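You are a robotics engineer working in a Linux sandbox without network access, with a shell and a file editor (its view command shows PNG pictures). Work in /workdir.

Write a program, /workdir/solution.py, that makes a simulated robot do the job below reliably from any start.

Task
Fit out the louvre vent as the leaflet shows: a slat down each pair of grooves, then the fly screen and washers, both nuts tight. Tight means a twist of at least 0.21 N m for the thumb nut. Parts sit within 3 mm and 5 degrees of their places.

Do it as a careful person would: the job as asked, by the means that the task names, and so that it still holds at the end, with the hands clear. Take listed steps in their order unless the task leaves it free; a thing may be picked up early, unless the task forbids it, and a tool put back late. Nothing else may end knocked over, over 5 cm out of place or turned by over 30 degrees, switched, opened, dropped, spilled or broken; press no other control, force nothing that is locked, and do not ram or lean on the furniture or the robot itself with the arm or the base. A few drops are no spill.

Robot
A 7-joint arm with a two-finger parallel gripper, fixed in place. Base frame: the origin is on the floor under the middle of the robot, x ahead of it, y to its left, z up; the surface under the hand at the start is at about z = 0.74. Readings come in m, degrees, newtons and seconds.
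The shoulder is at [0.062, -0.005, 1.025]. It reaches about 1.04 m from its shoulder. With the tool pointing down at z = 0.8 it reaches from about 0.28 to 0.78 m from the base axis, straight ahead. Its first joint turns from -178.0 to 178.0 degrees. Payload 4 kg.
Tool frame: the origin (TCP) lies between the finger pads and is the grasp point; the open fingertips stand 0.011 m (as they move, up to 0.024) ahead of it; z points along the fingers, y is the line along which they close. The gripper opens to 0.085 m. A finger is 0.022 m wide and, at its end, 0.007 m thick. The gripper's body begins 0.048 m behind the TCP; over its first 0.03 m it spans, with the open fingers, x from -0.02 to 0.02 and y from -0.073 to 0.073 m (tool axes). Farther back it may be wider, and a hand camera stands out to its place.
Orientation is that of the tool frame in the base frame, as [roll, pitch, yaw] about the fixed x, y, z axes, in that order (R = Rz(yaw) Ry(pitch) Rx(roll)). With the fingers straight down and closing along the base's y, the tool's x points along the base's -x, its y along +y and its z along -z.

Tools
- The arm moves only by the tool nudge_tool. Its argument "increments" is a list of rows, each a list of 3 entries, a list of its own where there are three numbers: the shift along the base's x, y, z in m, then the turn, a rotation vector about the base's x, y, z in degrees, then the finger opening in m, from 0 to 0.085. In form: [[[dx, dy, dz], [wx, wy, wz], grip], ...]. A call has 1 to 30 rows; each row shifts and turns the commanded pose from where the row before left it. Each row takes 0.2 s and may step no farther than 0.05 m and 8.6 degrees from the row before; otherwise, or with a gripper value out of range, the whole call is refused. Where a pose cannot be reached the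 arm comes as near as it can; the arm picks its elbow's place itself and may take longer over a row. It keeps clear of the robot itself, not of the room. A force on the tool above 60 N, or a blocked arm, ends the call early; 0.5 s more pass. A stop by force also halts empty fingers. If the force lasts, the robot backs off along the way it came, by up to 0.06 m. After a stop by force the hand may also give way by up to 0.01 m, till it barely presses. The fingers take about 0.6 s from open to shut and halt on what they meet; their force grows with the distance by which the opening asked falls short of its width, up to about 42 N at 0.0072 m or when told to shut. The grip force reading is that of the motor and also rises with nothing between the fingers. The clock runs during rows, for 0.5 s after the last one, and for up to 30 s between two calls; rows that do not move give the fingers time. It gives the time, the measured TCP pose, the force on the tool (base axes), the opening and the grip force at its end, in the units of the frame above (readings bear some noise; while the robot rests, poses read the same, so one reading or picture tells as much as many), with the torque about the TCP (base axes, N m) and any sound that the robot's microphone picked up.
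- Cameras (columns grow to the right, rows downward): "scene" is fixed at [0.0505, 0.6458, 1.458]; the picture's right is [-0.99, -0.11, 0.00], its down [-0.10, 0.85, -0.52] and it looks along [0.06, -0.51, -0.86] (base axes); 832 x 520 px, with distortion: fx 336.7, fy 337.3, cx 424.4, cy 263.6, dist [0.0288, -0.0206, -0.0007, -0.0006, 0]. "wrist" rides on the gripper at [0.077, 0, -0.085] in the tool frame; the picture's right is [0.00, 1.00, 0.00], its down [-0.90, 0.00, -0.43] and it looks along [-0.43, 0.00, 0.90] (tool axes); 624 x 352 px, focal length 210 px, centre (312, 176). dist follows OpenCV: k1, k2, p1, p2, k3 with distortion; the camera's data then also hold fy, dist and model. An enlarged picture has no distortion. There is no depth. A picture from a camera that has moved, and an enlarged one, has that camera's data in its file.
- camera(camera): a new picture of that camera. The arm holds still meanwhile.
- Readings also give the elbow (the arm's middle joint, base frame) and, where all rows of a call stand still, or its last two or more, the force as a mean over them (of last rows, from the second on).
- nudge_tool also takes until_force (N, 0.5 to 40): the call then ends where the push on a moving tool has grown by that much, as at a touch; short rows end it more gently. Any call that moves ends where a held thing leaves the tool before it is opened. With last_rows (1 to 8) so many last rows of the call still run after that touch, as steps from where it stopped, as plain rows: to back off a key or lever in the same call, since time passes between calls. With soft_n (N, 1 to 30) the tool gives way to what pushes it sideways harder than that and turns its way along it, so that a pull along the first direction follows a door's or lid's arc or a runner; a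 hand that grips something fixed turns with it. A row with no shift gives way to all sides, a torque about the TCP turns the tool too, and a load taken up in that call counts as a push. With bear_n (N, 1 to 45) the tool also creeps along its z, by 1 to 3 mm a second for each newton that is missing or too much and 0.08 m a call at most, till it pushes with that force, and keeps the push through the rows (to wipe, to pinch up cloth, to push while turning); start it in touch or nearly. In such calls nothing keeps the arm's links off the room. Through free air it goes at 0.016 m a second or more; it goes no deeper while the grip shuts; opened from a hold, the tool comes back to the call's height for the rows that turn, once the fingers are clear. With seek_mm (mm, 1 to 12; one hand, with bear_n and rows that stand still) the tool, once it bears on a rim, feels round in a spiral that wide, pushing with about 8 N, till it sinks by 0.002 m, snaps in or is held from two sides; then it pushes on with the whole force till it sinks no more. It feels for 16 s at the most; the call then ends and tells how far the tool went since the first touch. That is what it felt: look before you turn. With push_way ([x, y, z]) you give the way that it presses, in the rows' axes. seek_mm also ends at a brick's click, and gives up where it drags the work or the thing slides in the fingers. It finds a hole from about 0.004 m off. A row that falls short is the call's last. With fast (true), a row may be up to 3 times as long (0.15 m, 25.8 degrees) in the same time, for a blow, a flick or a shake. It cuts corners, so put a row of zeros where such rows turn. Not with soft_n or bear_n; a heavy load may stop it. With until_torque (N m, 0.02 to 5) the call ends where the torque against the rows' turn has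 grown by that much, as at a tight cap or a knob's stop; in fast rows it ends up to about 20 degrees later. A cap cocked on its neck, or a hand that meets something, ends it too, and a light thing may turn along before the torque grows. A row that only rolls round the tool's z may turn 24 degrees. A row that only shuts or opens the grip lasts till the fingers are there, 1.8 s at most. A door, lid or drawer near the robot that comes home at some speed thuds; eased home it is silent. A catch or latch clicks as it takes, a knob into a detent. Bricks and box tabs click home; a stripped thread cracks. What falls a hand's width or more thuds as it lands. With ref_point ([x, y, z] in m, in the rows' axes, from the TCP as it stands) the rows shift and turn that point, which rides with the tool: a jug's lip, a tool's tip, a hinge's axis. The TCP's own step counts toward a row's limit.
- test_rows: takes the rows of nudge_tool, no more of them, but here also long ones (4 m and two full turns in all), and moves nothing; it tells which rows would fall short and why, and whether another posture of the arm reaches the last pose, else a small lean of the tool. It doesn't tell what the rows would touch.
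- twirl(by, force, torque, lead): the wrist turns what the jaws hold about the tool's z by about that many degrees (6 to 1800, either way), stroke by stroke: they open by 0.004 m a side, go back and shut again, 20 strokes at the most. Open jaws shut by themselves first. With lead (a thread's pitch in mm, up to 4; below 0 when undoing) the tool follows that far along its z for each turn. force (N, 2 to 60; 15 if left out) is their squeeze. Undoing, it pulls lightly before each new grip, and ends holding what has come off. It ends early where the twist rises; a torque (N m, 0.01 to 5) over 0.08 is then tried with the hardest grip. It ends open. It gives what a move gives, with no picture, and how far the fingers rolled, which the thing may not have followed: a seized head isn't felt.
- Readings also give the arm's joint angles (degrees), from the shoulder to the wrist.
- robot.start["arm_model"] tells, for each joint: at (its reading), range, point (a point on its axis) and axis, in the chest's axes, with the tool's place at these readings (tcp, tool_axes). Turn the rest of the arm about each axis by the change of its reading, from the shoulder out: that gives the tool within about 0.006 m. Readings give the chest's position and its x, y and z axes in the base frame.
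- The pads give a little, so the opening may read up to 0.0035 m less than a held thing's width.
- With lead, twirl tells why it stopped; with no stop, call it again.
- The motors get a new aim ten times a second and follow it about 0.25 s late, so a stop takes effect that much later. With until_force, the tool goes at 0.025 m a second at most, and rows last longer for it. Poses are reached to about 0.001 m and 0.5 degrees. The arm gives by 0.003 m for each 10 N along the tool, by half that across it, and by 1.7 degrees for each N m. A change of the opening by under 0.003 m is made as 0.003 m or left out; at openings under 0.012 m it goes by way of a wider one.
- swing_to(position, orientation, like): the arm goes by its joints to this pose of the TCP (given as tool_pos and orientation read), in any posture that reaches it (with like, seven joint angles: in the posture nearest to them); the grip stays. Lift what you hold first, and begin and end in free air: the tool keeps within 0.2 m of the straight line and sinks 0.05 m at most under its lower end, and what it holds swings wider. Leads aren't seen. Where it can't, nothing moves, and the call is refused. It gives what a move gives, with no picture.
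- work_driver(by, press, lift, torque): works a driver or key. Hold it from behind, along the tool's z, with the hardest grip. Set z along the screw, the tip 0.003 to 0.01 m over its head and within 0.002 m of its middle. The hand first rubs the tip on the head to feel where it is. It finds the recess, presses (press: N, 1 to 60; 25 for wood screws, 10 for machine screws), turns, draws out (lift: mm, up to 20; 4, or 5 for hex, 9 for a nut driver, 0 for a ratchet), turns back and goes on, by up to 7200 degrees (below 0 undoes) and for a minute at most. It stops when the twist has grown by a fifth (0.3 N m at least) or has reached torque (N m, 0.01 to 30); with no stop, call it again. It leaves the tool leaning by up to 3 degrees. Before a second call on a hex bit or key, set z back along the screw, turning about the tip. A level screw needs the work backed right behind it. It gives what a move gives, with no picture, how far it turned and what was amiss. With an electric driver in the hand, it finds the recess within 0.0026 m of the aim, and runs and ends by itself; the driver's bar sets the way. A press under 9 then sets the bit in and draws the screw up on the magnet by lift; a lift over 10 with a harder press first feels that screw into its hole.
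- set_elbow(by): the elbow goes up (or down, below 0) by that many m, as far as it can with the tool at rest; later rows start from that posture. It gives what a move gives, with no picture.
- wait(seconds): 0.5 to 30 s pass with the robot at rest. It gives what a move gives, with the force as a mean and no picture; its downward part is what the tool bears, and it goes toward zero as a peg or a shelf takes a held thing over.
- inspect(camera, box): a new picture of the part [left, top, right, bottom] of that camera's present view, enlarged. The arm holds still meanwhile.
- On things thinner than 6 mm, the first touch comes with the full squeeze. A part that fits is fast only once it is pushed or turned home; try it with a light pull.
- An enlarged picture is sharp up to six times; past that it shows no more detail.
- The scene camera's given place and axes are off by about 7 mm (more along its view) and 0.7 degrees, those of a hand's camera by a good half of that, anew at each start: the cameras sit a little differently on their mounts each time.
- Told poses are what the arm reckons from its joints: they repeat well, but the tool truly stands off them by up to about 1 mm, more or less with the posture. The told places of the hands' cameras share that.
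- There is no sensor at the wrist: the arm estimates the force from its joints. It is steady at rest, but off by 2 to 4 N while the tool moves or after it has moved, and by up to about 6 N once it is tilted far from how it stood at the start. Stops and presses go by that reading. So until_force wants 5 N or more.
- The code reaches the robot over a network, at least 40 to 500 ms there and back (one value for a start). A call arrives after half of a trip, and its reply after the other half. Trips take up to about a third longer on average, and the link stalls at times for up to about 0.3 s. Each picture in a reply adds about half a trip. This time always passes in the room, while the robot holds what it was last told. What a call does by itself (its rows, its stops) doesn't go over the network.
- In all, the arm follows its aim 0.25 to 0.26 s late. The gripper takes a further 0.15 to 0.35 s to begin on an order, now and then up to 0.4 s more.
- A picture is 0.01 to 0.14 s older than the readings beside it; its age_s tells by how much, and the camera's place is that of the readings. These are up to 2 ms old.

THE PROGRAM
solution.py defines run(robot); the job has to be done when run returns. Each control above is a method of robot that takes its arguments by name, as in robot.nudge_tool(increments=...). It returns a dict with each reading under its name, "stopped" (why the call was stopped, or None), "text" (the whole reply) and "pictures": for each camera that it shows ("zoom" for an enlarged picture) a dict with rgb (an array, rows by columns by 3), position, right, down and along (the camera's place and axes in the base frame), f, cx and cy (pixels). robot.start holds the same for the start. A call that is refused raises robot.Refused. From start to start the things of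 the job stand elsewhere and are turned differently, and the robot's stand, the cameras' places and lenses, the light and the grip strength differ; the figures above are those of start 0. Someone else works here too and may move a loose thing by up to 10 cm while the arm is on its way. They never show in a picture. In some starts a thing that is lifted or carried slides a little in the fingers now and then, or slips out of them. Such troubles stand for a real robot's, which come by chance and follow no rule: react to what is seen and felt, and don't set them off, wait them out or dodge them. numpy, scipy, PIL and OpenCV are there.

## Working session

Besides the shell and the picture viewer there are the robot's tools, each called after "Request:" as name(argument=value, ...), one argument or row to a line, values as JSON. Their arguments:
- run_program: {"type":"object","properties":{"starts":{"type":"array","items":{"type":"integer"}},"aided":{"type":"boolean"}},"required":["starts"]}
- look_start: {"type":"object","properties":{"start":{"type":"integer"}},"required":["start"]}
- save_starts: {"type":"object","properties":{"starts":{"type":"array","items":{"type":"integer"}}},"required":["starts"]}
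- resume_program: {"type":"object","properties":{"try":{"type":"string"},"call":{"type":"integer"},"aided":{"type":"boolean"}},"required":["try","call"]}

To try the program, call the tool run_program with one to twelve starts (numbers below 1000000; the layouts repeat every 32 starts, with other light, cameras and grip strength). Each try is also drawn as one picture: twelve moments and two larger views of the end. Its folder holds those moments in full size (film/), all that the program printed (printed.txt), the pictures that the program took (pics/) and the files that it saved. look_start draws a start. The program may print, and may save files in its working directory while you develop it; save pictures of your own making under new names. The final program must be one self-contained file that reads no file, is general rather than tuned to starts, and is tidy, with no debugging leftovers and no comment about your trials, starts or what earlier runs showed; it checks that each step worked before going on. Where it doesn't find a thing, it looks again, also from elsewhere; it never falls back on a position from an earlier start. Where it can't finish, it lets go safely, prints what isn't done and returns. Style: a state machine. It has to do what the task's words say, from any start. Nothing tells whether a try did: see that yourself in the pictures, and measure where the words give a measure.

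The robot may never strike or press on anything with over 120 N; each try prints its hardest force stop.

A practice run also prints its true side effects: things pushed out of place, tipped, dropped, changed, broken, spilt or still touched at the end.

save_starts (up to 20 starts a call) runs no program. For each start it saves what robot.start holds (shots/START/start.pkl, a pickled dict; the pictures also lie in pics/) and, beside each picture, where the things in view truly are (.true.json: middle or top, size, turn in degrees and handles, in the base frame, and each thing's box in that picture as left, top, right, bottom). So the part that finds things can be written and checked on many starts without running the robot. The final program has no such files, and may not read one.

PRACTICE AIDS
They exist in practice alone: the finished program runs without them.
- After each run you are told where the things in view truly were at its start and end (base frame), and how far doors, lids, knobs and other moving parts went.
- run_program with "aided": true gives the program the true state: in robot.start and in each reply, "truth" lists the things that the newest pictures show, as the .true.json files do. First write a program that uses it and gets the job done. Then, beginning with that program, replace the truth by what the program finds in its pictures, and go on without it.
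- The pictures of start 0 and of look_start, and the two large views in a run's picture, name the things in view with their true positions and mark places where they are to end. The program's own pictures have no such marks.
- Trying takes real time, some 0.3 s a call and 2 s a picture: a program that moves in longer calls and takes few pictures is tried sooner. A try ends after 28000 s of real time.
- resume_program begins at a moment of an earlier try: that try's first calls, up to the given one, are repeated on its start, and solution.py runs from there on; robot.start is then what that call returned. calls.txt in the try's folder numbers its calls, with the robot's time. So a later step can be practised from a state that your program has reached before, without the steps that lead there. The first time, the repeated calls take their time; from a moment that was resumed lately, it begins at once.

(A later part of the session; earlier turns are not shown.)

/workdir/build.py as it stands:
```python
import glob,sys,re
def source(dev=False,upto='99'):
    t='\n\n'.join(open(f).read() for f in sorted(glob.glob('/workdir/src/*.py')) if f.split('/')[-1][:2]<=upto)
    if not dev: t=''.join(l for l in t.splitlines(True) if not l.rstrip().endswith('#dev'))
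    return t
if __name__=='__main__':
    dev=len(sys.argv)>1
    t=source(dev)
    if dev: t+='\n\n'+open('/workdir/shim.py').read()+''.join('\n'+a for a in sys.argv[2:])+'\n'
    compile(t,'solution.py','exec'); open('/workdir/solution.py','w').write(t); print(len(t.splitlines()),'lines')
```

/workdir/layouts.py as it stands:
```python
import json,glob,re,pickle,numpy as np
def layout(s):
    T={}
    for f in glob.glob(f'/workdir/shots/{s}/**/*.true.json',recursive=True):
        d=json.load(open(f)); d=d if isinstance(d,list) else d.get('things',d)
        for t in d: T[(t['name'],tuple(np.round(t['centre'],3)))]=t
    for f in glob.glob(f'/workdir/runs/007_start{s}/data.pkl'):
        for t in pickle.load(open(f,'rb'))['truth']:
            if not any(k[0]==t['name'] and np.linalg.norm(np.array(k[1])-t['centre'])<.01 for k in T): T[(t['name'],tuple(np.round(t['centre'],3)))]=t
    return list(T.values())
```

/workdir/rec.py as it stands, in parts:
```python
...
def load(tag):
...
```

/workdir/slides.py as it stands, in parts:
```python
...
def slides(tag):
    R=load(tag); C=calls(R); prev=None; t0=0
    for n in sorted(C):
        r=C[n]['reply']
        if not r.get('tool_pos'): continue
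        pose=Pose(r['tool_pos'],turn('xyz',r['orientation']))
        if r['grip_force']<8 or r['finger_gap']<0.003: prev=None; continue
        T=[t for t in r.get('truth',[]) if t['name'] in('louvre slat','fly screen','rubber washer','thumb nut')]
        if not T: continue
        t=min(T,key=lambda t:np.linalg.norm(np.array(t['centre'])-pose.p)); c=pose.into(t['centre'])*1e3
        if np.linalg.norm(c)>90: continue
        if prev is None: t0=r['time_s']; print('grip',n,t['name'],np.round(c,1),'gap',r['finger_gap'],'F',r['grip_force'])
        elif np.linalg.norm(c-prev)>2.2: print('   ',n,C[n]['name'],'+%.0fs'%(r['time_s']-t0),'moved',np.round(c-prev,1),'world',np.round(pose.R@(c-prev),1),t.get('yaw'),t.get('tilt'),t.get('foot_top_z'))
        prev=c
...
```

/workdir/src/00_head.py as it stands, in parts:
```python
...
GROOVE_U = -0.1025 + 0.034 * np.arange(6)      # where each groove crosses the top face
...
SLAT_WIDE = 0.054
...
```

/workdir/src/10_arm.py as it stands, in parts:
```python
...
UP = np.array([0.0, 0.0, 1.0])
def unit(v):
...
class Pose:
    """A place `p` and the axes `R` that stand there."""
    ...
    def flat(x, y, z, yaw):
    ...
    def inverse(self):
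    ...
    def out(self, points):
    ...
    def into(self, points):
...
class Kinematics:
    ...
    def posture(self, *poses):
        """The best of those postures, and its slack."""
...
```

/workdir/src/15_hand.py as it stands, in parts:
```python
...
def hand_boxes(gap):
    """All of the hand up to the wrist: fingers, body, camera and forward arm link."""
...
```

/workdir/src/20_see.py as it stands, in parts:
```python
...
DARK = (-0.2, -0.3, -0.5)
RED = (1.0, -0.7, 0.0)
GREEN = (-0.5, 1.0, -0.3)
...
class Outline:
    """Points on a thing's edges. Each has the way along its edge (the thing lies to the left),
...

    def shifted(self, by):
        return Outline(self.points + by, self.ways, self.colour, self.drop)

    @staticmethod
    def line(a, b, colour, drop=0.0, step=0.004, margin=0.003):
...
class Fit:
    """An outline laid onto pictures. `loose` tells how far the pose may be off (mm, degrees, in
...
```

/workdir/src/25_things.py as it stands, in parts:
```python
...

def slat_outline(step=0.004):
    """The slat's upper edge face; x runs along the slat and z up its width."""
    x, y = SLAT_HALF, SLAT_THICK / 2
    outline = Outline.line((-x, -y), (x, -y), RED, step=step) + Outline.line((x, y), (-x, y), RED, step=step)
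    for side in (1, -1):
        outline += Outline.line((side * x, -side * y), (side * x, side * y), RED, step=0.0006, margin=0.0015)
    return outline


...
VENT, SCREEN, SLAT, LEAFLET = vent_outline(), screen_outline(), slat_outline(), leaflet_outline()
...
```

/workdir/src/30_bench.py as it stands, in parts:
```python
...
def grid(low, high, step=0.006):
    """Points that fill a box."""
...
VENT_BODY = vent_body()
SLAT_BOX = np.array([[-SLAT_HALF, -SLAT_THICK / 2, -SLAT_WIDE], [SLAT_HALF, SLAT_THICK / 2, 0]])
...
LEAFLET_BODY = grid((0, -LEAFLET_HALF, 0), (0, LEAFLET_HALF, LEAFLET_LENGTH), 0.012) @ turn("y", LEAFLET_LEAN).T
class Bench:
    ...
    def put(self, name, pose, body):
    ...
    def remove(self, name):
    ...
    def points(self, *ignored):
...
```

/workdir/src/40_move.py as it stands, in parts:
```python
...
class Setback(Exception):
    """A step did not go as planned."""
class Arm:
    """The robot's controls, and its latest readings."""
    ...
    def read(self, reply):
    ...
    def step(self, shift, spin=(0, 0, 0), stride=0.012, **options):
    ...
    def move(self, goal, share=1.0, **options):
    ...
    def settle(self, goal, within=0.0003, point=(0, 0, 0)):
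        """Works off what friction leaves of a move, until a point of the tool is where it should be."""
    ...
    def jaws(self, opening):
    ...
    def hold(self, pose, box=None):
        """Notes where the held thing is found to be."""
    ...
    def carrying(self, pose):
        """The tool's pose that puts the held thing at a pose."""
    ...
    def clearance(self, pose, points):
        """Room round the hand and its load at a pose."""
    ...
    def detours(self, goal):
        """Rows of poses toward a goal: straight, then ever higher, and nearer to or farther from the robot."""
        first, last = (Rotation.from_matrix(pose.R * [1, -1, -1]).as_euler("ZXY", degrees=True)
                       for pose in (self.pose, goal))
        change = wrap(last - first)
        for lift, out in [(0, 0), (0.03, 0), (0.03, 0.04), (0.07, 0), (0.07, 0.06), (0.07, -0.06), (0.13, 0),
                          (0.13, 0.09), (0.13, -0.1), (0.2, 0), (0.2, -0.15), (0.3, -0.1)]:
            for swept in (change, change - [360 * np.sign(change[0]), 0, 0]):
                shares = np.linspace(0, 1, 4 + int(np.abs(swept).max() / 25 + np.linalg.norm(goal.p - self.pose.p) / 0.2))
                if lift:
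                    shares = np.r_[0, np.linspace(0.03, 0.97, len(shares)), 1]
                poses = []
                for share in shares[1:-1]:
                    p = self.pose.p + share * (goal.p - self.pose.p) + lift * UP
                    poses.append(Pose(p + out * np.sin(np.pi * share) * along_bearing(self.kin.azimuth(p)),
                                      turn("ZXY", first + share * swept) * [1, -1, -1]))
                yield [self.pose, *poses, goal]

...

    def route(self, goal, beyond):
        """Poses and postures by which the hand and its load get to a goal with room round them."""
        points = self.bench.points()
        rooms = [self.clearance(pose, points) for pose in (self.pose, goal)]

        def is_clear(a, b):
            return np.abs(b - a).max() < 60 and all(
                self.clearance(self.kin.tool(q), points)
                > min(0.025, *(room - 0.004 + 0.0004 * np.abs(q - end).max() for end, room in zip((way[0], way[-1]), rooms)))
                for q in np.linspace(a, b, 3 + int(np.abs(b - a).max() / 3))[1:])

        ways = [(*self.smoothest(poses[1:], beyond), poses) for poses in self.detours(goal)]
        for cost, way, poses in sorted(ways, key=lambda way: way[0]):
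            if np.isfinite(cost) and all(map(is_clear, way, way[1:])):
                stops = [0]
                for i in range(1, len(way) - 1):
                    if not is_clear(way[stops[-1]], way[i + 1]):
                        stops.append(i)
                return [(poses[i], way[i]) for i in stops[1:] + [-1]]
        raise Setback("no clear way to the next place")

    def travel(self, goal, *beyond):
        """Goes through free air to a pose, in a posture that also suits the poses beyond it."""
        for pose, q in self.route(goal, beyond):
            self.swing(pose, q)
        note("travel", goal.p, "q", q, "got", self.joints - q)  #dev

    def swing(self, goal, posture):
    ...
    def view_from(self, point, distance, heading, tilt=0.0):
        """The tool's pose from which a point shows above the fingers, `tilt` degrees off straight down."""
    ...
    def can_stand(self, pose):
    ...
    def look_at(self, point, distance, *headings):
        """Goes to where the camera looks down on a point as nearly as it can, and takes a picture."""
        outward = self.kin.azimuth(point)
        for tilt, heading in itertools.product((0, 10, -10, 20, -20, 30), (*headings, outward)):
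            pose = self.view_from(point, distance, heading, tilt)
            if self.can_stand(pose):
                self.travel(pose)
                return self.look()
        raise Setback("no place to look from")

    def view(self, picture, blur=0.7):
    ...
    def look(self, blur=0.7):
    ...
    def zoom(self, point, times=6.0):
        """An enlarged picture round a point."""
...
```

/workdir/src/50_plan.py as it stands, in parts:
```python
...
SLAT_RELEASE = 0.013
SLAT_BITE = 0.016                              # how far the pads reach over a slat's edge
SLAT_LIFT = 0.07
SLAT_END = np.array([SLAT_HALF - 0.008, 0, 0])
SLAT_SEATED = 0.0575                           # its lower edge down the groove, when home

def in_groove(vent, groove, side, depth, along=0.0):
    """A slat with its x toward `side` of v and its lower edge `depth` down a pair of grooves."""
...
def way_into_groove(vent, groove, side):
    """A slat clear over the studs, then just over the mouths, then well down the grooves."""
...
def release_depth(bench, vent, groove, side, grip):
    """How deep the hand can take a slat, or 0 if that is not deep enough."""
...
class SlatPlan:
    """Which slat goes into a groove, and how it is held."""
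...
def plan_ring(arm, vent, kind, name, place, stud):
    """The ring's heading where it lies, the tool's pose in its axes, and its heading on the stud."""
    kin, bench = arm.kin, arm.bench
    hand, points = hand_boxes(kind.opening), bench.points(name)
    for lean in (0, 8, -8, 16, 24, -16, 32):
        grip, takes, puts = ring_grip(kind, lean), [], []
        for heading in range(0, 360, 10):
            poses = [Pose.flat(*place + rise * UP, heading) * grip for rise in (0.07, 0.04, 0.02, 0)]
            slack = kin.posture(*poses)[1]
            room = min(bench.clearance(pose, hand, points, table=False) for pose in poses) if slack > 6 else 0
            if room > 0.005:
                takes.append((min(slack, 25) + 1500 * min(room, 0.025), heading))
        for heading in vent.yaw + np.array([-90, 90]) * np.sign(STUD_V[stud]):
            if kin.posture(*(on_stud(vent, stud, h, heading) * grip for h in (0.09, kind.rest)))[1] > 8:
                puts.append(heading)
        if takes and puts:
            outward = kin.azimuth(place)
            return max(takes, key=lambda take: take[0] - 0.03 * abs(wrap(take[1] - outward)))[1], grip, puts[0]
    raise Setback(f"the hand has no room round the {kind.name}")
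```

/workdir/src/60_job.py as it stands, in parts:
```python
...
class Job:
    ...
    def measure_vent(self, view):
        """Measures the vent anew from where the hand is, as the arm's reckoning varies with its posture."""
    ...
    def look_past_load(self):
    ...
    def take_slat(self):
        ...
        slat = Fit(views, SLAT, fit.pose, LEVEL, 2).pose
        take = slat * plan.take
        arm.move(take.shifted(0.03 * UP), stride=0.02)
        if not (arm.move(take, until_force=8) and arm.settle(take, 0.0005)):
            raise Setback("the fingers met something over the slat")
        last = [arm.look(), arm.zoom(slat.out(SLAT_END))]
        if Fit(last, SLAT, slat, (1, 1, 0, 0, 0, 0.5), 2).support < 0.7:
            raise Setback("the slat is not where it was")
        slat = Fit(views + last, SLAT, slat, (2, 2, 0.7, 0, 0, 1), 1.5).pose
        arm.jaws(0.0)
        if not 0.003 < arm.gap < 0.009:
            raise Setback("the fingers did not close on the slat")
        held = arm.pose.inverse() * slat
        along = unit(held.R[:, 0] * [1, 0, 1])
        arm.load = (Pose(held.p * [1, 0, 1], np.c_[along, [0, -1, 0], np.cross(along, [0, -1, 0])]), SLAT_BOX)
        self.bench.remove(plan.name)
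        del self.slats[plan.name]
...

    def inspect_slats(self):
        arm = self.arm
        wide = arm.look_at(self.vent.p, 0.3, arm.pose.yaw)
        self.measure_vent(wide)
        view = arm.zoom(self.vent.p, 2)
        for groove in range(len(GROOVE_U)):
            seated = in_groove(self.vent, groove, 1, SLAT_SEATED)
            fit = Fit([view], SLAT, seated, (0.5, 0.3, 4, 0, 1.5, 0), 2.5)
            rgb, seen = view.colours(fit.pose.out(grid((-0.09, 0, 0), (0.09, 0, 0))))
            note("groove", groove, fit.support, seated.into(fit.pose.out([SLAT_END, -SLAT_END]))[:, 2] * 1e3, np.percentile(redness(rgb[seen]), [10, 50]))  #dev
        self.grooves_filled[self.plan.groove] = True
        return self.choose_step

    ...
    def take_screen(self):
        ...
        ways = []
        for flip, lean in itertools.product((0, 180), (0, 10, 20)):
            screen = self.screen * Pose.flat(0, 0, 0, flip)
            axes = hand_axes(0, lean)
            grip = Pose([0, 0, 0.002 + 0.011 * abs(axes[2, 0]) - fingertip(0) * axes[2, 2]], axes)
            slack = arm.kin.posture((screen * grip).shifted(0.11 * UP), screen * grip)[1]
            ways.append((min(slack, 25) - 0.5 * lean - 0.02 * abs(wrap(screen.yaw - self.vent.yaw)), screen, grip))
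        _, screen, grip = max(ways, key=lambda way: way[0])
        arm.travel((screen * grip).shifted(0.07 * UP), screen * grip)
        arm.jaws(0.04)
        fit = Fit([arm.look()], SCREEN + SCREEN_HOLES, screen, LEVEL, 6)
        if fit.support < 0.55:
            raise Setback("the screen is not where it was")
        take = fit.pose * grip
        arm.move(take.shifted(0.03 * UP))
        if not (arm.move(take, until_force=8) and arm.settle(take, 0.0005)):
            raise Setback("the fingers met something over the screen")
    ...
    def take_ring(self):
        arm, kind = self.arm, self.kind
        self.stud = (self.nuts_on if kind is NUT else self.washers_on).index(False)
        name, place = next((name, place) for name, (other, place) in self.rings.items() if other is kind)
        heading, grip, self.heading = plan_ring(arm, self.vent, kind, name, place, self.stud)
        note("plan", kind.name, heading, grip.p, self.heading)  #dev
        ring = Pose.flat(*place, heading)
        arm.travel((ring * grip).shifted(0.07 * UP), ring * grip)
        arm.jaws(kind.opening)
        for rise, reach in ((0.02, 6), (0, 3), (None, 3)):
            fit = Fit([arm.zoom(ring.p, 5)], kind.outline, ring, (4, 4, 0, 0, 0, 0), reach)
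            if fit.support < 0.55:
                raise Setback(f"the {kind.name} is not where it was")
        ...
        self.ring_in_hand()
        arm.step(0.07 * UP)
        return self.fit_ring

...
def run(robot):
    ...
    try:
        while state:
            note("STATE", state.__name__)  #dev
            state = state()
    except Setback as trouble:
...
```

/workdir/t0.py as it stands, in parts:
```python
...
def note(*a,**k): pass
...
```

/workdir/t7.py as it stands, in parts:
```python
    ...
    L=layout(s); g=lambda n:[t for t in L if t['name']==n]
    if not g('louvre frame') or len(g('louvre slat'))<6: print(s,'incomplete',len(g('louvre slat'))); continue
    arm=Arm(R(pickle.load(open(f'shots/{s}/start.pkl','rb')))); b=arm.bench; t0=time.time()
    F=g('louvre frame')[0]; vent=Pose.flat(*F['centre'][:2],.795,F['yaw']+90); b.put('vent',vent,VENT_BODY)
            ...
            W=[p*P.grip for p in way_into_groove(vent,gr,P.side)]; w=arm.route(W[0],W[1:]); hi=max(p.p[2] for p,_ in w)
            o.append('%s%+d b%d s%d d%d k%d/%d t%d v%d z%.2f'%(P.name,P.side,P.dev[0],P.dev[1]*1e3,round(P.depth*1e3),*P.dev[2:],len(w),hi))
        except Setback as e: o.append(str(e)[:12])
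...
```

```bash
cd /workdir && cp -r src src_011 && python - <<'EOF'
import re
p='src/60_job.py'; t=open(p).read()
a=t.index("        slat = Fit(views + last, SLAT, slat, (2, 2, 0.7, 0, 0, 1), 1.5).pose")
b=t.index("    def inspect_slats(self):")
new='''        self.grip_slat(Fit(views + last, SLAT, slat, (2, 2, 0.7, 0, 0, 1), 1.5).pose)
        self.bench.remove(plan.name)
        del self.slats[plan.name]
        self.along = 0.0
        if not arm.step(SLAT_LIFT * arm.held.R[:, 2], until_force=15):
            raise Setback("the slat did not come out of the rack")
        return self.insert_slat

    def grip_slat(self, slat):
        """Shuts the fingers on a slat that stands level between them at a known height."""
        arm = self.arm
        arm.jaws(0.0)
        if not 0.003 < arm.gap < 0.009:
            raise Setback("the fingers did not close on the slat")
        held = arm.pose.inverse() * slat
        along = unit(held.R[:, 0] * [1, 0, 1])
        arm.load = (Pose(held.p * [1, 0, 1], np.c_[along, [0, -1, 0], np.cross(along, [0, -1, 0])]), SLAT_BOX)
        shift = self.slat_end()
        if shift is not None:
            arm.hold(arm.held * Pose([shift, 0, 0]))

    def slat_end(self):
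        """How much farther out than reckoned the held slat's end shows, as it does when it rises."""
        arm = self.arm
        view = arm.zoom(arm.held.out(SLAT_END))
        starts = [arm.held * Pose([x, 0, 0]) for x in (0, -0.006, 0.006)]
        fits = (Fit([view], SLAT, start, (5, 1, 0, 0, 0, 0), 4) for start in starts)
        return next((arm.held.into(fit.pose.p)[0] for fit in fits if fit.doubt[0] < 0.1 and fit.support > 0.6), None)

    def insert_slat(self):
        arm, plan = self.arm, self.plan

        def hand(depth):
            return arm.carrying(in_groove(self.vent, plan.groove, plan.side, depth, self.along))

        arm.travel(*map(arm.carrying, way_into_groove(self.vent, plan.groove, plan.side)))
        self.measure_vent(self.look_past_load())
        shift = self.slat_end()
        note("slat shift", shift and shift * 1e3)  #dev
        if shift is None or abs(shift) > 0.0004:
            return self.square_slat
        arm.move(hand(-0.012), until_force=10)
        self.measure_vent(self.look_past_load())
        arm.move(hand(-0.005), until_force=10)
        arm.settle(hand(-0.005), point=arm.load[0].out([0, 0, -SLAT_WIDE]))
        deepest = release_depth(self.bench, self.vent, plan.groove, plan.side, arm.load[0].inverse())
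        for depth in (0.007, max(deepest, 0.02)):
            arm.move(hand(depth), until_force=12)
            reached = in_groove(self.vent, plan.groove, plan.side, 0).into(arm.held.p)
            rise = self.slat_end()
            note("enter", self.along * 1e3, depth, "at", reached * 1e3, "rise", rise and rise * 1e3, arm.force)  #dev
            if rise is None or abs(rise) > 0.0009 or -reached[2] < 0.6 * depth:
                if rise and abs(rise) > 0.0009:        # the end that lands on the vent's face tips up
                    self.along = np.clip(self.along - 0.0007 * np.sign(rise), -0.002, 0.002)
                arm.move(hand(-0.025))
                arm.step(0.025 * UP)
                return self.square_slat
        arm.jaws(SLAT_RELEASE)
        away = hand(-0.012)
        arm.load = None
        arm.move(away)
        arm.step(0.03 * UP)
        return self.inspect_slats

    def square_slat(self):
        """A slat that has shifted in the fingers is stood on the vent's top face and taken anew."""
        arm, plan = self.arm, self.plan

        def hand(u, height):
            return self.vent * Pose.flat(u, 0, SLAT_WIDE + height, 90 * plan.side) * plan.grip

        def merit(u):
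            return min(arm.kin.posture(hand(u, 0.045), hand(u, 0))[1], 10) - 20 * abs(u - GROOVE_U[plan.groove])

        u = max(SLAT_STANDS, key=merit)
        note("stand", u, merit(u))  #dev
        arm.travel(hand(u, 0.045), hand(u, 0))
        self.measure_vent(self.look_past_load())
        arm.move(hand(u, 0.015), until_force=15)
        arm.move(hand(u, 0), stride=0.003, until_force=15)
        arm.jaws(SLAT_RELEASE)
        arm.load = None
        if not (arm.move(hand(u, 0), until_force=10) and arm.settle(hand(u, 0), 0.0005)):
            raise Setback("the fingers met something over the slat")
        self.grip_slat(hand(u, 0) * plan.grip.inverse())
        arm.step(0.04 * UP)
        return self.insert_slat

'''
t=t[:a]+new+t[b:]
t=t.replace("wide = arm.look_at(self.vent.p, 0.3, arm.pose.yaw)","wide = arm.look_at(self.vent.p, 0.3, self.vent.yaw + 90 * self.plan.side)")
t=t.replace("arm.travel((screen * grip).shifted(0.07 * UP), screen * grip)","arm.travel((screen * grip).shifted(0.09 * UP), screen * grip)")
t=t.replace("arm.travel((ring * grip).shifted(0.07 * UP), ring * grip)","arm.travel((ring * grip).shifted(0.09 * UP), ring * grip)")
t=t.replace("        arm.step(0.07 * UP)\n        return self.fit_ring","        arm.step(0.09 * UP)\n        return self.fit_ring")
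open(p,'w').write(t)

p='src/50_plan.py'; t=open(p).read()
t=t.replace("SLAT_LIFT = 0.07","SLAT_LIFT = 0.08")
t=t.replace("SLAT_SEATED = 0.0575 ","SLAT_STANDS = (-0.1325, 0.1325)                # where the vent's top face is broad enough to stand a slat on\nSLAT_SEATED = 0.0575 ")
t=t.replace("for rise in (0.07, 0.04, 0.02, 0)","for rise in (0.09, 0.04, 0.02, 0)")
open(p,'w').write(t)

p='src/25_things.py'; t=open(p).read()
t=t.replace("def slat_outline(step=0.004):","def slat_outline():").replace(", RED, step=step)",", RED)")
t=re.sub(r"SLAT_FINE = .*\n","",t)
open(p,'w').write(t)

p='src/20_see.py'; t=open(p).read()
t=t.replace('''    def shifted(self, by):
        return Outline(self.points + by, self.ways, self.colour, self.drop)

''','')
t=t.replace("RED = (1.0, -0.7, 0.0)","RED = (1.0, -0.9, 0.0)")
open(p,'w').write(t)

p='src/40_move.py'; t=open(p).read()
t=t.replace("""            for swept in (change, change - [360 * np.sign(change[0]), 0, 0]):
""","""            for swept in (change + [full, 0, 0] for full in (0, -360, 360) if abs(change[0] + full) < 420):
""")
t=t.replace("""        for tilt, heading in itertools.product((0, 10, -10, 20, -20, 30), (*headings, outward)):
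            pose = self.view_from(point, distance, heading, tilt)
            if self.can_stand(pose):
                self.travel(pose)
                return self.look()
""","""        for tilt, heading in itertools.product((0, 10, -10, 20, -20, 30), (*headings, outward)):
            pose = self.view_from(point, distance, heading, tilt)
            route = self.can_stand(pose) and self.route(pose)
            if route:
                self.follow(route)
                return self.look()
""")
t=t.replace("def route(self, goal, beyond):","def route(self, goal, *beyond):")
t=t.replace("""        raise Setback("no clear way to the next place")
""","""        return None
""")
t=t.replace("""        for pose, q in self.route(goal, beyond):
            self.swing(pose, q)
        note("travel", goal.p, "q", q, "got", self.joints - q)  #dev
""","""        route = self.route(goal, *beyond)
        if not route:
            raise Setback("no clear way to the next place")
        self.follow(route)

    def follow(self, route):
        for pose, q in route:
            self.swing(pose, q)
        note("travel", pose.p, "q", np.round(q).astype(int), "legs", len(route), "off", int(abs(self.joints - q).max()))  #dev
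""")
open(p,'w').write(t)
EOF
cat > t13.py <<'EOF'
from t0 import *
from layouts import layout
class R:
    def __init__(s,st): s.start=st
for s in [0,1,5,6,7,8,9,10,14,18,20,26,27,28,29,31]:
    L=layout(s); g=lambda n:[t for t in L if t['name']==n]
    if not g('louvre frame') or len(g('louvre slat'))<6: print(s,'incomplete',len(g('louvre slat'))); continue
    arm=Arm(R(pickle.load(open(f'shots/{s}/start.pkl','rb')))); b=arm.bench; t0=time.time()
    F=g('louvre frame')[0]; vent=Pose.flat(*F['centre'][:2],.795,F['yaw']+90); b.put('vent',vent,VENT_BODY)
    if g('leaflet'): T=g('leaflet')[0]; lf=Pose.flat(*T['centre'][:2],.74,T['yaw']+90)*Pose([-.094,0,0])
    else: lf=vent*Pose([.2,0,-.055])
    b.put('leaflet',lf,LEAFLET_BODY)
    slats={f's{i}':Pose.flat(*t['centre'][:2],.802,t['yaw']) for i,t in enumerate(sorted(g('louvre slat'),key=lambda t:t['centre'][0]))}
    for n,p in slats.items(): b.put(n,p,grid(*SLAT_BOX))
    o=[]
    for gr in range(6):
        try:
            P=SlatPlan(arm,vent,gr,slats); slats.pop(P.name); b.remove(P.name)
            hand=lambda u,h: vent*Pose.flat(u,0,SLAT_WIDE+h,90*P.side)*P.grip
            o.append('%+d b%d s%d '%(P.side,P.dev[0],P.dev[1]*1e3)+' '.join('%d(%d)'%(arm.kin.posture(hand(u,.045),hand(u,0))[1],1e3*b.clearance(hand(u,0),hand_boxes(.013),b.points())) for u in SLAT_STANDS))
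        except Setback as e: o.append(str(e)[:12])
    print(s,vent.p[:2],*o,round(time.time()-t0),sep='|',flush=True)
EOF
python build.py dev && timeout 570 python t13.py
```

```text
1394 lines
0|[0.45 0.15]|-1 b30 s0 25(38) 34(38)|-1 b20 s0 26(38) 41(38)|-1 b20 s0 26(38) 41(38)|-1 b20 s0 26(38) 41(38)|-1 b20 s0 26(38) 41(38)|-1 b20 s0 26(38) 41(38)|2
1|[0.5  0.05]|-1 b40 s0 25(38) 32(38)|-1 b35 s0 29(38) 35(38)|-1 b30 s0 28(38) 38(38)|-1 b20 s0 38(38) 43(38)|-1 b20 s0 38(38) 43(38)|-1 b20 s0 38(38) 43(38)|2
5|[0.55 0.15]|-1 b20 s0 36(38) 27(38)|-1 b20 s0 36(38) 27(38)|-1 b20 s0 36(38) 27(38)|-1 b20 s0 36(38) 27(38)|-1 b20 s0 36(38) 27(38)|-1 b20 s0 36(38) 27(38)|2
6|[0.4 0. ]|-1 b50 s40 26(38) 32(38)|-1 b45 s40 27(38) 34(38)|-1 b45 s40 27(38) 34(38)|-1 b45 s20 26(38) 34(38)|+1 b45 s0 22(38) 35(38)|-1 b35 s0 15(38) 42(38)|1
7|[0.45 0.  ]|-1 b50 s20 29(38) 33(38)|-1 b45 s20 31(38) 36(38)|-1 b45 s0 30(38) 38(38)|-1 b40 s0 26(38) 41(38)|-1 b35 s0 24(38) 44(38)|-1 b25 s0 24(38) 49(38)|1
8|[0.45 0.2 ]|-1 b20 s0 24(38) 37(38)|-1 b20 s0 24(38) 37(38)|-1 b20 s0 24(38) 37(38)|-1 b20 s0 24(38) 37(38)|-1 b20 s0 24(38) 37(38)|-1 b20 s0 24(38) 37(38)|2
9|[0.55 0.1 ]|-1 b30 s0 31(38) 26(38)|-1 b20 s0 39(38) 32(38)|-1 b25 s0 35(38) 29(38)|-1 b25 s0 35(38) 29(38)|-1 b20 s0 39(38) 32(38)|-1 b40 s0 25(38) 23(38)|2
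10|[ 0.353 -0.283]|-1 b50 s0 29(38) 33(38)|-1 b40 s40 28(38) 35(38)|-1 b40 s0 28(38) 39(38)|-1 b35 s0 26(38) 42(38)|-1 b30 s0 26(38) 44(38)|-1 b20 s0 28(38) 49(38)|1
14|[0.55 0.05]|-1 b35 s0 29(38) 28(38)|-1 b25 s0 37(38) 33(38)|-1 b20 s0 43(38) 36(38)|+1 b20 s0 42(38) 41(38)|-1 b20 s0 43(38) 36(38)|-1 b20 s0 43(38) 36(38)|2
18|[0.45 0.05]|-1 b45 s0 24(38) 33(38)|-1 b40 s0 27(38) 36(38)|-1 b35 s0 29(38) 40(38)|-1 b30 s0 28(38) 43(38)|-1 b25 s0 27(38) 46(38)|-1 b20 s0 30(38) 48(38)|2
20|[0.55 0.15]|-1 b20 s0 36(38) 27(38)|-1 b20 s0 36(38) 27(38)|-1 b20 s0 36(38) 27(38)|-1 b20 s0 36(38) 27(38)|-1 b20 s0 36(38) 27(38)|-1 b20 s0 36(38) 27(38)|2
26|[0.55 0.1 ]|-1 b30 s0 31(38) 26(38)|-1 b20 s0 39(38) 32(38)|-1 b35 s0 27(38) 24(38)|-1 b25 s0 35(38) 29(38)|-1 b30 s0 31(38) 26(38)|-1 b30 s0 31(38) 26(38)|2
27|[0.4  0.15]|-1 b30 s0 26(38) 38(38)|-1 b25 s0 29(38) 42(38)|-1 b25 s0 29(38) 42(38)|-1 b20 s0 26(38) 46(38)|-1 b20 s0 26(38) 46(38)|-1 b20 s0 26(38) 46(38)|2
28|[0.45 0.2 ]|-1 b20 s0 24(38) 37(38)|-1 b20 s0 24(38) 37(38)|-1 b20 s0 24(38) 37(38)|-1 b20 s0 24(38) 37(38)|-1 b20 s0 24(38) 37(38)|-1 b20 s0 24(38) 37(38)|2
29|[0.45 0.2 ]|-1 b20 s0 24(38) 37(38)|-1 b20 s0 24(38) 37(38)|-1 b20 s0 24(38) 37(38)|-1 b20 s0 24(38) 37(38)|-1 b20 s0 24(38) 37(38)|-1 b25 s0 27(38) 32(38)|2
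31|[0.4 0.2]|-1 b20 s0 24(38) 41(38)|-1 b20 s0 24(38) 41(38)|-1 b20 s0 24(38) 41(38)|-1 b20 s0 24(38) 41(38)|-1 b20 s0 24(38) 41(38)|-1 b20 s0 24(38) 41(38)|2
```

```bash
cd /workdir && python - <<'EOF'
p='src/60_job.py'; t=open(p).read()
t=t.replace('''        while state:
            note("STATE", state.__name__)  #dev
''','''        count = 0
        while state:
            note("STATE", state.__name__)  #dev
            count = 0 if state == job.choose_step else count + 1
            if count > 12:
                raise Setback("too many tries")
''')
open(p,'w').write(t)
EOF
python build.py dev
```

```text
1398 lines
```

Request:
run_program(
  starts=[0,1,2,3,6,10],
  aided=true,
)

```text
start 0: the program ran to its end; ended at 532 s after 275 calls; force stops 0; side effects: none; picture: runs/012_start0/film.png
truly, at the start (base frame, m): louvre slat middle [0.312, 0.433, 0.775], turned -93.0 degrees; louvre slat middle [0.358, 0.43, 0.775], turned -93.0 degrees; louvre slat middle [0.404, 0.428, 0.775], turned -93.0 degrees; louvre slat middle [0.45, 0.426, 0.775], turned -93.0 degrees; louvre slat middle [0.496, 0.423, 0.775], turned -93.0 degrees; louvre slat middle [0.542, 0.421, 0.775], turned -93.0 degrees; fly screen middle [0.444, -0.16, 0.755], turned -94.0 degrees; rubber washer middle [0.668, -0.256, 0.744], turned 113.0 degrees; rubber washer middle [0.636, 0.091, 0.744], turned 62.0 degrees; thumb nut middle [0.684, -0.162, 0.748], turned -6.0 degrees; thumb nut middle [0.663, -0.037, 0.748], turned -91.0 degrees; louvre frame middle [0.45, 0.15, 0.782], turned -90.0 degrees; slat rack middle [0.427, 0.427, 0.753], turned -93.0 degrees; leaflet middle [0.78, 0.228, 0.873], turned -86.0 degrees
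truly, at the end (base frame, m): louvre slat middle [0.365, 0.151, 0.77], turned 90.0 degrees; louvre slat middle [0.399, 0.15, 0.77], turned 90.0 degrees; louvre slat middle [0.433, 0.15, 0.77], turned 90.0 degrees; louvre slat middle [0.47, 0.419, 0.778], turned -93.0 degrees; louvre slat middle [0.497, 0.423, 0.775], turned -93.0 degrees; louvre slat middle [0.542, 0.421, 0.775], turned -93.0 degrees; fly screen middle [0.444, -0.16, 0.755], turned -94.0 degrees; rubber washer middle [0.668, -0.256, 0.744], turned 113.0 degrees; thumb nut middle [0.684, -0.162, 0.748], turned -6.0 degrees; thumb nut middle [0.663, -0.037, 0.748], turned -91.0 degrees; slat rack middle [0.427, 0.427, 0.753], turned -93.0 degrees; louvre frame middle [0.45, 0.15, 0.782], turned -90.0 degrees; leaflet middle [0.78, 0.228, 0.873], turned -86.0 degrees
stopped: a move was cut short

start 1: the program ran to its end; ended at 598 s after 377 calls; force stops 0; side effects: none; picture: runs/012_start1/film.png
truly, at the start (base frame, m): louvre slat middle [0.428, 0.331, 0.775], turned -89.0 degrees; louvre slat middle [0.474, 0.331, 0.775], turned -89.0 degrees; louvre slat middle [0.52, 0.332, 0.775], turned -89.0 degrees; louvre slat middle [0.566, 0.333, 0.775], turned -89.0 degrees; louvre slat middle [0.612, 0.334, 0.775], turned -89.0 degrees; louvre slat middle [0.658, 0.335, 0.775], turned -89.0 degrees; fly screen middle [0.472, -0.271, 0.755], turned -174.0 degrees; rubber washer middle [0.723, 0.014, 0.744], turned -65.0 degrees; rubber washer middle [0.723, -0.098, 0.744], turned -22.0 degrees; thumb nut middle [0.646, -0.287, 0.748], turned 137.0 degrees; thumb nut middle [0.721, -0.038, 0.748], turned 56.0 degrees
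truly, at the end (base frame, m): louvre slat middle [0.415, 0.05, 0.77], turned 90.0 degrees; louvre slat middle [0.449, 0.05, 0.77], turned 90.0 degrees; louvre slat middle [0.483, 0.051, 0.77], turned 90.0 degrees; louvre slat middle [0.517, 0.051, 0.77], turned 90.0 degrees; louvre slat middle [0.551, 0.05, 0.77], turned 90.0 degrees; louvre slat middle [0.585, 0.05, 0.77], turned 90.0 degrees; fly screen middle [0.5, 0.05, 0.81], turned -90.0 degrees; rubber washer middle [0.723, 0.014, 0.744], turned -65.0 degrees; rubber washer middle [0.709, -0.154, 0.744], turned -16.0 degrees; thumb nut middle [0.646, -0.287, 0.748], turned 137.0 degrees; thumb nut middle [0.721, -0.038, 0.748], turned 56.0 degrees; leaflet middle [0.863, -0.015, 0.873], turned -91.0 degrees; louvre frame middle [0.5, 0.05, 0.782], turned -90.0 degrees
stopped: the washer is not where it was

start 2: the program ran to its end; ended at 1240 s after 504 calls; force stops 0; side effects: none; picture: runs/012_start2/film.png
truly, at the start (base frame, m): louvre slat middle [0.397, 0.421, 0.775], turned -75.0 degrees; louvre slat middle [0.441, 0.433, 0.775], turned -75.0 degrees; louvre slat middle [0.486, 0.445, 0.775], turned -75.0 degrees; louvre slat middle [0.53, 0.457, 0.775], turned -75.0 degrees; louvre slat middle [0.575, 0.469, 0.775], turned -75.0 degrees; louvre slat middle [0.619, 0.481, 0.775], turned -75.0 degrees; fly screen middle [0.456, -0.151, 0.755], turned -85.0 degrees; rubber washer middle [0.721, -0.263, 0.744], turned 11.0 degrees; rubber washer middle [0.697, -0.163, 0.744], turned 28.0 degrees; thumb nut middle [0.753, -0.183, 0.748], turned -40.0 degrees; thumb nut middle [0.653, -0.341, 0.748], turned -112.0 degrees; louvre frame middle [0.5, 0.15, 0.782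], turned -90.0 degrees
truly, at the end (base frame, m): louvre slat middle [0.415, 0.15, 0.77], turned 90.0 degrees; louvre slat middle [0.449, 0.15, 0.77], turned 90.0 degrees; louvre slat middle [0.483, 0.15, 0.77], turned 90.0 degrees; louvre slat middle [0.517, 0.149, 0.77], turned 90.0 degrees; louvre slat middle [0.551, 0.15, 0.77], turned 90.0 degrees; louvre slat middle [0.585, 0.149, 0.77], turned 90.0 degrees; fly screen middle [0.5, 0.15, 0.81], turned -90.0 degrees; rubber washer middle [0.5, 0.036, 0.807], turned 119.0 degrees; rubber washer middle [0.499, 0.264, 0.807], turned -53.0 degrees; thumb nut middle [0.5, 0.036, 0.819], turned 47.0 degrees; thumb nut middle [0.5, 0.264, 0.819], turned 168.0 degrees; louvre frame middle [0.5, 0.15, 0.782], turned -90.0 degrees; slat rack middle [0.508, 0.451, 0.753], turned -75.0 degrees; leaflet middle [0.819, 0.127, 0.873], turned -78.0 degrees
done

start 3: the program ran to its end; ended at 1245 s after 585 calls; force stops 0; side effects: none; picture: runs/012_start3/film.png
truly, at the start (base frame, m): louvre slat middle [0.345, 0.493, 0.775], turned -97.0 degrees; louvre slat middle [0.391, 0.487, 0.775], turned -97.0 degrees; louvre slat middle [0.437, 0.482, 0.775], turned -97.0 degrees; louvre slat middle [0.482, 0.476, 0.775], turned -97.0 degrees; louvre slat middle [0.528, 0.471, 0.775], turned -97.0 degrees; louvre slat middle [0.574, 0.465, 0.775], turned -97.0 degrees; fly screen middle [0.436, -0.137, 0.755], turned -92.0 degrees; rubber washer middle [0.757, -0.087, 0.744], turned 150.0 degrees; rubber washer middle [0.604, -0.092, 0.744], turned -78.0 degrees; thumb nut middle [0.716, -0.231, 0.748], turned -160.0 degrees; thumb nut middle [0.608, -0.245, 0.748], turned -163.0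 degrees; louvre frame middle [0.45, 0.15, 0.782], turned -90.0 degrees
truly, at the end (base frame, m): louvre slat middle [0.365, 0.15, 0.77], turned 90.0 degrees; louvre slat middle [0.399, 0.15, 0.77], turned 90.0 degrees; louvre slat middle [0.433, 0.15, 0.77], turned 90.0 degrees; louvre slat middle [0.467, 0.151, 0.77], turned 90.0 degrees; louvre slat middle [0.501, 0.15, 0.77], turned 90.0 degrees; louvre slat middle [0.535, 0.15, 0.77], turned 90.0 degrees; fly screen middle [0.449, 0.151, 0.81], turned -90.0 degrees; rubber washer middle [0.45, 0.035, 0.807], turned -114.0 degrees; thumb nut middle [0.45, 0.264, 0.819], turned 109.0 degrees; thumb nut middle [0.453, 0.076, 0.807], turned 64.0 degrees; louvre frame middle [0.45, 0.15, 0.782], turned -90.0 degrees; slat rack middle [0.459, 0.479, 0.753], turned -97.0 degrees; leaflet middle [0.794, 0.26, 0.873], turned -84.0 degrees
done

start 6: the program ran to its end; ended at 1171 s after 548 calls; force stops 0; side effects: none; picture: runs/012_start6/film.png
truly, at the start (base frame, m): louvre slat middle [0.319, 0.304, 0.775], turned -99.0 degrees; louvre slat middle [0.365, 0.297, 0.775], turned -99.0 degrees; louvre slat middle [0.41, 0.29, 0.775], turned -99.0 degrees; louvre slat middle [0.456, 0.283, 0.775], turned -99.0 degrees; louvre slat middle [0.501, 0.276, 0.775], turned -99.0 degrees; louvre slat middle [0.547, 0.269, 0.775], turned -99.0 degrees; fly screen middle [0.379, -0.335, 0.755], turned -67.0 degrees; rubber washer middle [0.609, -0.225, 0.744], turned -47.0 degrees; rubber washer middle [0.663, -0.241, 0.744], turned 4.0 degrees; thumb nut middle [0.665, -0.407, 0.748], turned -56.0 degrees; thumb nut middle [0.608, -0.174, 0.748], turned -118.0 degrees; louvre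 frame middle [0.4, 0.0, 0.782], turned -90.0 degrees
truly, at the end (base frame, m): louvre slat middle [0.452, -0.001, 0.77], turned 90.0 degrees; louvre slat middle [0.486, 0.0, 0.77], turned 90.0 degrees; louvre slat middle [0.418, 0.0, 0.77], turned 90.0 degrees; louvre slat middle [0.384, 0.0, 0.77], turned 90.0 degrees; louvre slat middle [0.35, 0.0, 0.77], turned 90.0 degrees; louvre slat middle [0.316, -0.002, 0.77], turned 90.0 degrees; fly screen middle [0.401, -0.001, 0.81], turned -90.0 degrees; rubber washer middle [0.4, 0.113, 0.807], turned -70.0 degrees; rubber washer middle [0.4, -0.115, 0.807], turned 113.0 degrees; thumb nut middle [0.411, -0.073, 0.807], turned -85.0 degrees; thumb nut middle [0.4, 0.113, 0.819], turned 147.0 degrees; louvre frame middle [0.4, -0.001, 0.782], turned -90.0 degrees; slat rack middle [0.433, 0.286, 0.753], turned -99.0 degrees; leaflet middle [0.74, 0.088, 0.873], turned -88.0 degrees
done

start 10: the program ran to its end; ended at 1114 s after 536 calls; force stops 0; side effects: none; picture: runs/012_start10/film.png
truly, at the start (base frame, m): louvre slat middle [0.493, -0.032, 0.775], turned -112.0 degrees; louvre slat middle [0.536, -0.049, 0.775], turned -112.0 degrees; louvre slat middle [0.579, -0.066, 0.775], turned -112.0 degrees; louvre slat middle [0.621, -0.083, 0.775], turned -112.0 degrees; louvre slat middle [0.664, -0.099, 0.775], turned -112.0 degrees; louvre slat middle [0.707, -0.116, 0.775], turned -112.0 degrees; fly screen middle [0.063, -0.555, 0.755], turned 58.0 degrees; rubber washer middle [0.207, -0.435, 0.744], turned -86.0 degrees; rubber washer middle [0.359, -0.515, 0.744], turned 73.0 degrees; thumb nut middle [0.24, -0.398, 0.748], turned 42.0 degrees; thumb nut middle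 [0.258, -0.716, 0.748], turned -53.0 degrees; louvre frame middle [0.353, -0.283, 0.782], turned -135.0 degrees; slat rack middle [0.6, -0.074, 0.753], turned -112.0 degrees
truly, at the end (base frame, m): louvre slat middle [0.317, -0.247, 0.77], turned 45.0 degrees; louvre slat middle [0.294, -0.223, 0.77], turned 45.0 degrees; louvre slat middle [0.342, -0.271, 0.77], turned 45.0 degrees; louvre slat middle [0.366, -0.295, 0.77], turned 45.0 degrees; louvre slat middle [0.389, -0.32, 0.77], turned 45.0 degrees; louvre slat middle [0.414, -0.343, 0.77], turned 45.0 degrees; fly screen middle [0.353, -0.283, 0.81], turned 45.0 degrees; rubber washer middle [0.433, -0.203, 0.807], turned -92.0 degrees; rubber washer middle [0.273, -0.363, 0.807], turned -144.0 degrees; thumb nut middle [0.273, -0.363, 0.819], turned -160.0 degrees; thumb nut middle [0.434, -0.202, 0.819], turned 173.0 degrees; louvre frame middle [0.353, -0.283, 0.782], turned -135.0 degrees; slat rack middle [0.6, -0.074, 0.753], turned -112.0 degrees; leaflet middle [0.516, -0.587, 0.873], turned -145.0 degrees
done
```

```bash
cd /workdir; for s in 0 1 2 3 6 10; do echo "== $s"; grep -E "END|SETBACK|stop:|REFUSED|CRASH" runs/012_start$s/log.txt | cut -c1-200; done; stat -c '%w %y %n' runs/012_start*/log.txt; python slides.py 012_start0 012_start1 012_start2 012_start3 012_start6 012_start10 | cut -c1-150
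```

```text
== 0
271 528s   stop: swing_to the held thing left the tool; the commanded pose is now the measured one
271 528s SETBACK a move was cut short
275 531s END real 436.26 cpu 14.45
== 1
373 594s SETBACK the washer is not where it was
377 597s END real 497.26 cpu 21.92
== 2
443 794s   stop: nudge_tool stopped in row 1: the force on the tool changed by as much as was asked; the commanded pose now lies on the row's line, as far along as the tool got
452 989s   stop: twirl the twist at the wrist rose to the torque asked for
499 1232s   stop: twirl the twist at the wrist rose to the torque asked for
504 1239s END real 1188.06 cpu 26.35
== 3
496 1018s   stop: twirl the twist at the wrist rose to the torque asked for
526 1060s   stop: nudge_tool stopped in row 1: the force on the tool changed by as much as was asked; the commanded pose now lies on the row's line, as far along as the tool got
536 1070s   stop: nudge_tool stopped in row 1: the force on the tool changed by as much as was asked; the commanded pose now lies on the row's line, as far along as the tool got
543 1078s   stop: nudge_tool stopped in row 1: the force on the tool changed by as much as was asked; the commanded pose now lies on the row's line, as far along as the tool got
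551 1086s   stop: nudge_tool stopped in row 1: the force on the tool changed by as much as was asked; the commanded pose now lies on the row's line, as far along as the tool got
562 1096s   stop: nudge_tool stopped in row 1: the force on the tool changed by as much as was asked; the commanded pose now lies on the row's line, as far along as the tool got
576 1228s   stop: twirl the grip shut on nothing
577 1230s   stop: twirl the jaws are shut, and hold nothing
578 1233s   stop: twirl the jaws are shut, and hold nothing
579 1235s   stop: twirl the jaws are shut, and hold nothing
580 1237s   stop: twirl the jaws are shut, and hold nothing
585 1244s END real 1131.05 cpu 28.24
== 6
453 665s   stop: nudge_tool stopped in row 1: the force on the tool changed by as much as was asked; the commanded pose now lies on the row's line, as far along as the tool got
464 673s   stop: nudge_tool stopped in row 1: the force on the tool changed by as much as was asked; the commanded pose now lies on the row's line, as far along as the tool got
479 871s   stop: twirl the twist at the wrist rose to the torque asked for
509 907s   stop: nudge_tool stopped in row 1: the force on the tool changed by as much as was asked; the commanded pose now lies on the row's line, as far along as the tool got
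519 915s   stop: nudge_tool stopped in row 1: the force on the tool changed by as much as was asked; the commanded pose now lies on the row's line, as far along as the tool got
524 919s   stop: nudge_tool stopped in row 1: the force on the tool changed by as much as was asked; the commanded pose now lies on the row's line, as far along as the tool got
537 1007s   stop: twirl it turns too hard, or the strokes slip, at about 0.12 N m
539 1156s   stop: twirl the grip shut on nothing
540 1158s   stop: twirl the jaws are shut, and hold nothing
541 1160s   stop: twirl the jaws are shut, and hold nothing
542 1162s   stop: twirl the jaws are shut, and hold nothing
548 1171s END real 1131.96 cpu 26.41
== 10
452 666s   stop: nudge_tool stopped in row 1: the force on the tool changed by as much as was asked; the commanded pose now lies on the row's line, as far along as the tool got
462 673s   stop: nudge_tool stopped in row 1: the force on the tool changed by as much as was asked; the commanded pose now lies on the row's line, as far along as the tool got
489 881s   stop: twirl the twist at the wrist rose to the torque asked for
531 1108s   stop: twirl the twist at the wrist rose to the torque asked for
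536 1114s END real 1112.16 cpu 27.45
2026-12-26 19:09:10.929705095 +0000 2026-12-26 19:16:27.189685503 +0000 runs/012_start0/log.txt
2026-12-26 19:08:52.325705931 +0000 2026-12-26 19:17:09.589683599 +0000 runs/012_start1/log.txt
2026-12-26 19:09:10.097705133 +0000 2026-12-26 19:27:42.257655187 +0000 runs/012_start10/log.txt
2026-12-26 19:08:51.937705948 +0000 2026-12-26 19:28:39.993652594 +0000 runs/012_start2/log.txt
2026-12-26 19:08:54.257705844 +0000 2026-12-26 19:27:45.309655050 +0000 runs/012_start3/log.txt
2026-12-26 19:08:52.885705905 +0000 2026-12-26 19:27:44.845655070 +0000 runs/012_start6/log.txt
012_start0
grip 52 louvre slat [-20.   -0.3  31.5] gap 0.0061 F 40.4
grip 100 louvre slat [-13.5   0.9  35.3] gap 0.0061 F 40.9
grip 146 louvre slat [-13.6   0.3  35.6] gap 0.0061 F 40.5
    166 nudge_tool +32s moved [-2.6 -0.2 -4.8] world [-1.9  4.1  3.1] 99.0 38 [0.746, 0.842]
    179 nudge_tool +65s moved [3.1 0.6 3.2] world [-0.6 -4.  -2. ] 90.0 0 [0.795, 0.849]
grip 185 louvre slat [-14.2  -0.4  35.3] gap 0.0061 F 41.0
    191 swing_to +12s moved [-1.  -0.2  3.2] world [ 0.2  0.7 -3.3] -180.0 9 [0.899, 0.957]
grip 214 louvre slat [-14.9  -0.2  34.7] gap 0.0061 F 40.6
grip 267 louvre slat [-13.1   0.9  35. ] gap 0.0061 F 40.7
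012_start1
grip 52 louvre slat [-27.4   0.   22.6] gap 0.0059 F 22.5
grip 102 louvre slat [ 7.1 -0.3 54. ] gap 0.0059 F 23.3
grip 148 louvre slat [-24.7  -0.1  27.8] gap 0.0059 F 23.0
grip 193 louvre slat [-21.7   0.5  30.8] gap 0.0059 F 23.0
grip 241 louvre slat [-19.6  -0.2  32.3] gap 0.0059 F 23.2
grip 288 louvre slat [-13.   -0.1  35.7] gap 0.0059 F 22.7
grip 332 fly screen [-0.5  0.5 19.8] gap 0.014 F 24.2
grip 390 rubber washer [-0.4 -0.6 22.7] gap 0.0219 F 9.0
grip 420 rubber washer [-0.7  0.2 22.7] gap 0.0216 F 9.5
grip 433 thumb nut [-5.7 -0.1 20.7] gap 0.0292 F 23.8
grip 503 thumb nut [ 0.1 -0.9 18.4] gap 0.03 F 23.7
012_start2
grip 45 louvre slat [-12.2   0.2  35.7] gap 0.006 F 23.8
grip 95 louvre slat [-12.3   0.2  36.2] gap 0.006 F 24.5
grip 143 louvre slat [-12.8   0.5  35.8] gap 0.006 F 24.3
grip 194 louvre slat [-12.1   0.1  35.9] gap 0.006 F 24.0
grip 239 louvre slat [-12.5   0.1  35.4] gap 0.006 F 24.4
grip 284 louvre slat [-12.3   0.3  35.9] gap 0.006 F 23.9
grip 328 fly screen [-0.3 -0.1 20. ] gap 0.014 F 24.8
grip 383 rubber washer [-0.2 -0.1 22.4] gap 0.022 F 8.6
grip 427 thumb nut [-0.7  0.5 18.3] gap 0.0295 F 24.8
grip 467 thumb nut [-1.8  0.2 19.4] gap 0.0275 F 25.3
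012_start3
grip 45 louvre slat [-18.3  -0.4  31.8] gap 0.0061 F 24.2
grip 91 louvre slat [-12.8   0.3  34.9] gap 0.0061 F 23.9
grip 125 louvre slat [-12.7  -0.6  34.9] gap 0.0061 F 24.3
grip 174 louvre slat [-12.4   0.6  34.9] gap 0.0061 F 24.4
grip 222 louvre slat [-12.6   0.4  35.1] gap 0.0061 F 24.0
grip 267 louvre slat [-11.9   0.3  34.8] gap 0.0061 F 24.8
grip 315 louvre slat [-12.5   0.1  34.8] gap 0.0061 F 24.1
grip 364 fly screen [-0.  -0.2 18.6] gap 0.0141 F 24.5
grip 467 thumb nut [ 0.9 -0.2 17.6] gap 0.0301 F 24.9
grip 510 thumb nut [ 0.3  0.3 17.6] gap 0.0296 F 24.9
012_start6
grip 52 louvre slat [-1.  -0.7 53.1] gap 0.0059 F 19.9
grip 101 louvre slat [ 2.6  0.1 53.5] gap 0.0059 F 19.9
grip 153 louvre slat [ 2.2 -0.7 52.9] gap 0.0059 F 20.4
grip 194 louvre slat [-11.3  -0.4  39.5] gap 0.0059 F 19.8
grip 237 louvre slat [-25.6   0.5  26. ] gap 0.0059 F 19.9
grip 283 louvre slat [-5.5 -0.7 40.6] gap 0.0059 F 20.0
grip 335 fly screen [ 0.2 -0.6 19.5] gap 0.014 F 20.3
grip 437 thumb nut [-0.5 -0.3 17.8] gap 0.0297 F 20.5
grip 492 thumb nut [-3.5 -0.1 18.1] gap 0.028 F 20.8
012_start10
grip 52 louvre slat [-27.4   0.   22.6] gap 0.0059 F 22.5
grip 102 louvre slat [ 7.1 -0.3 54. ] gap 0.0059 F 23.3
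grip 148 louvre slat [-24.7  -0.1  27.8] gap 0.0059 F 23.0
grip 193 louvre slat [-21.7   0.5  30.8] gap 0.0059 F 23.0
grip 241 louvre slat [-19.6  -0.2  32.3] gap 0.0059 F 23.2
grip 288 louvre slat [-13.   -0.1  35.7] gap 0.0059 F 22.7
grip 332 fly screen [-0.5  0.5 19.8] gap 0.014 F 24.2
grip 390 rubber washer [-0.4 -0.6 22.7] gap 0.0219 F 9.0
grip 420 rubber washer [-0.7  0.2 22.7] gap 0.0216 F 9.5
grip 433 thumb nut [-5.7 -0.1 20.7] gap 0.0292 F 23.8
grip 503 thumb nut [ 0.1 -0.9 18.4] gap 0.03 F 23.7
```

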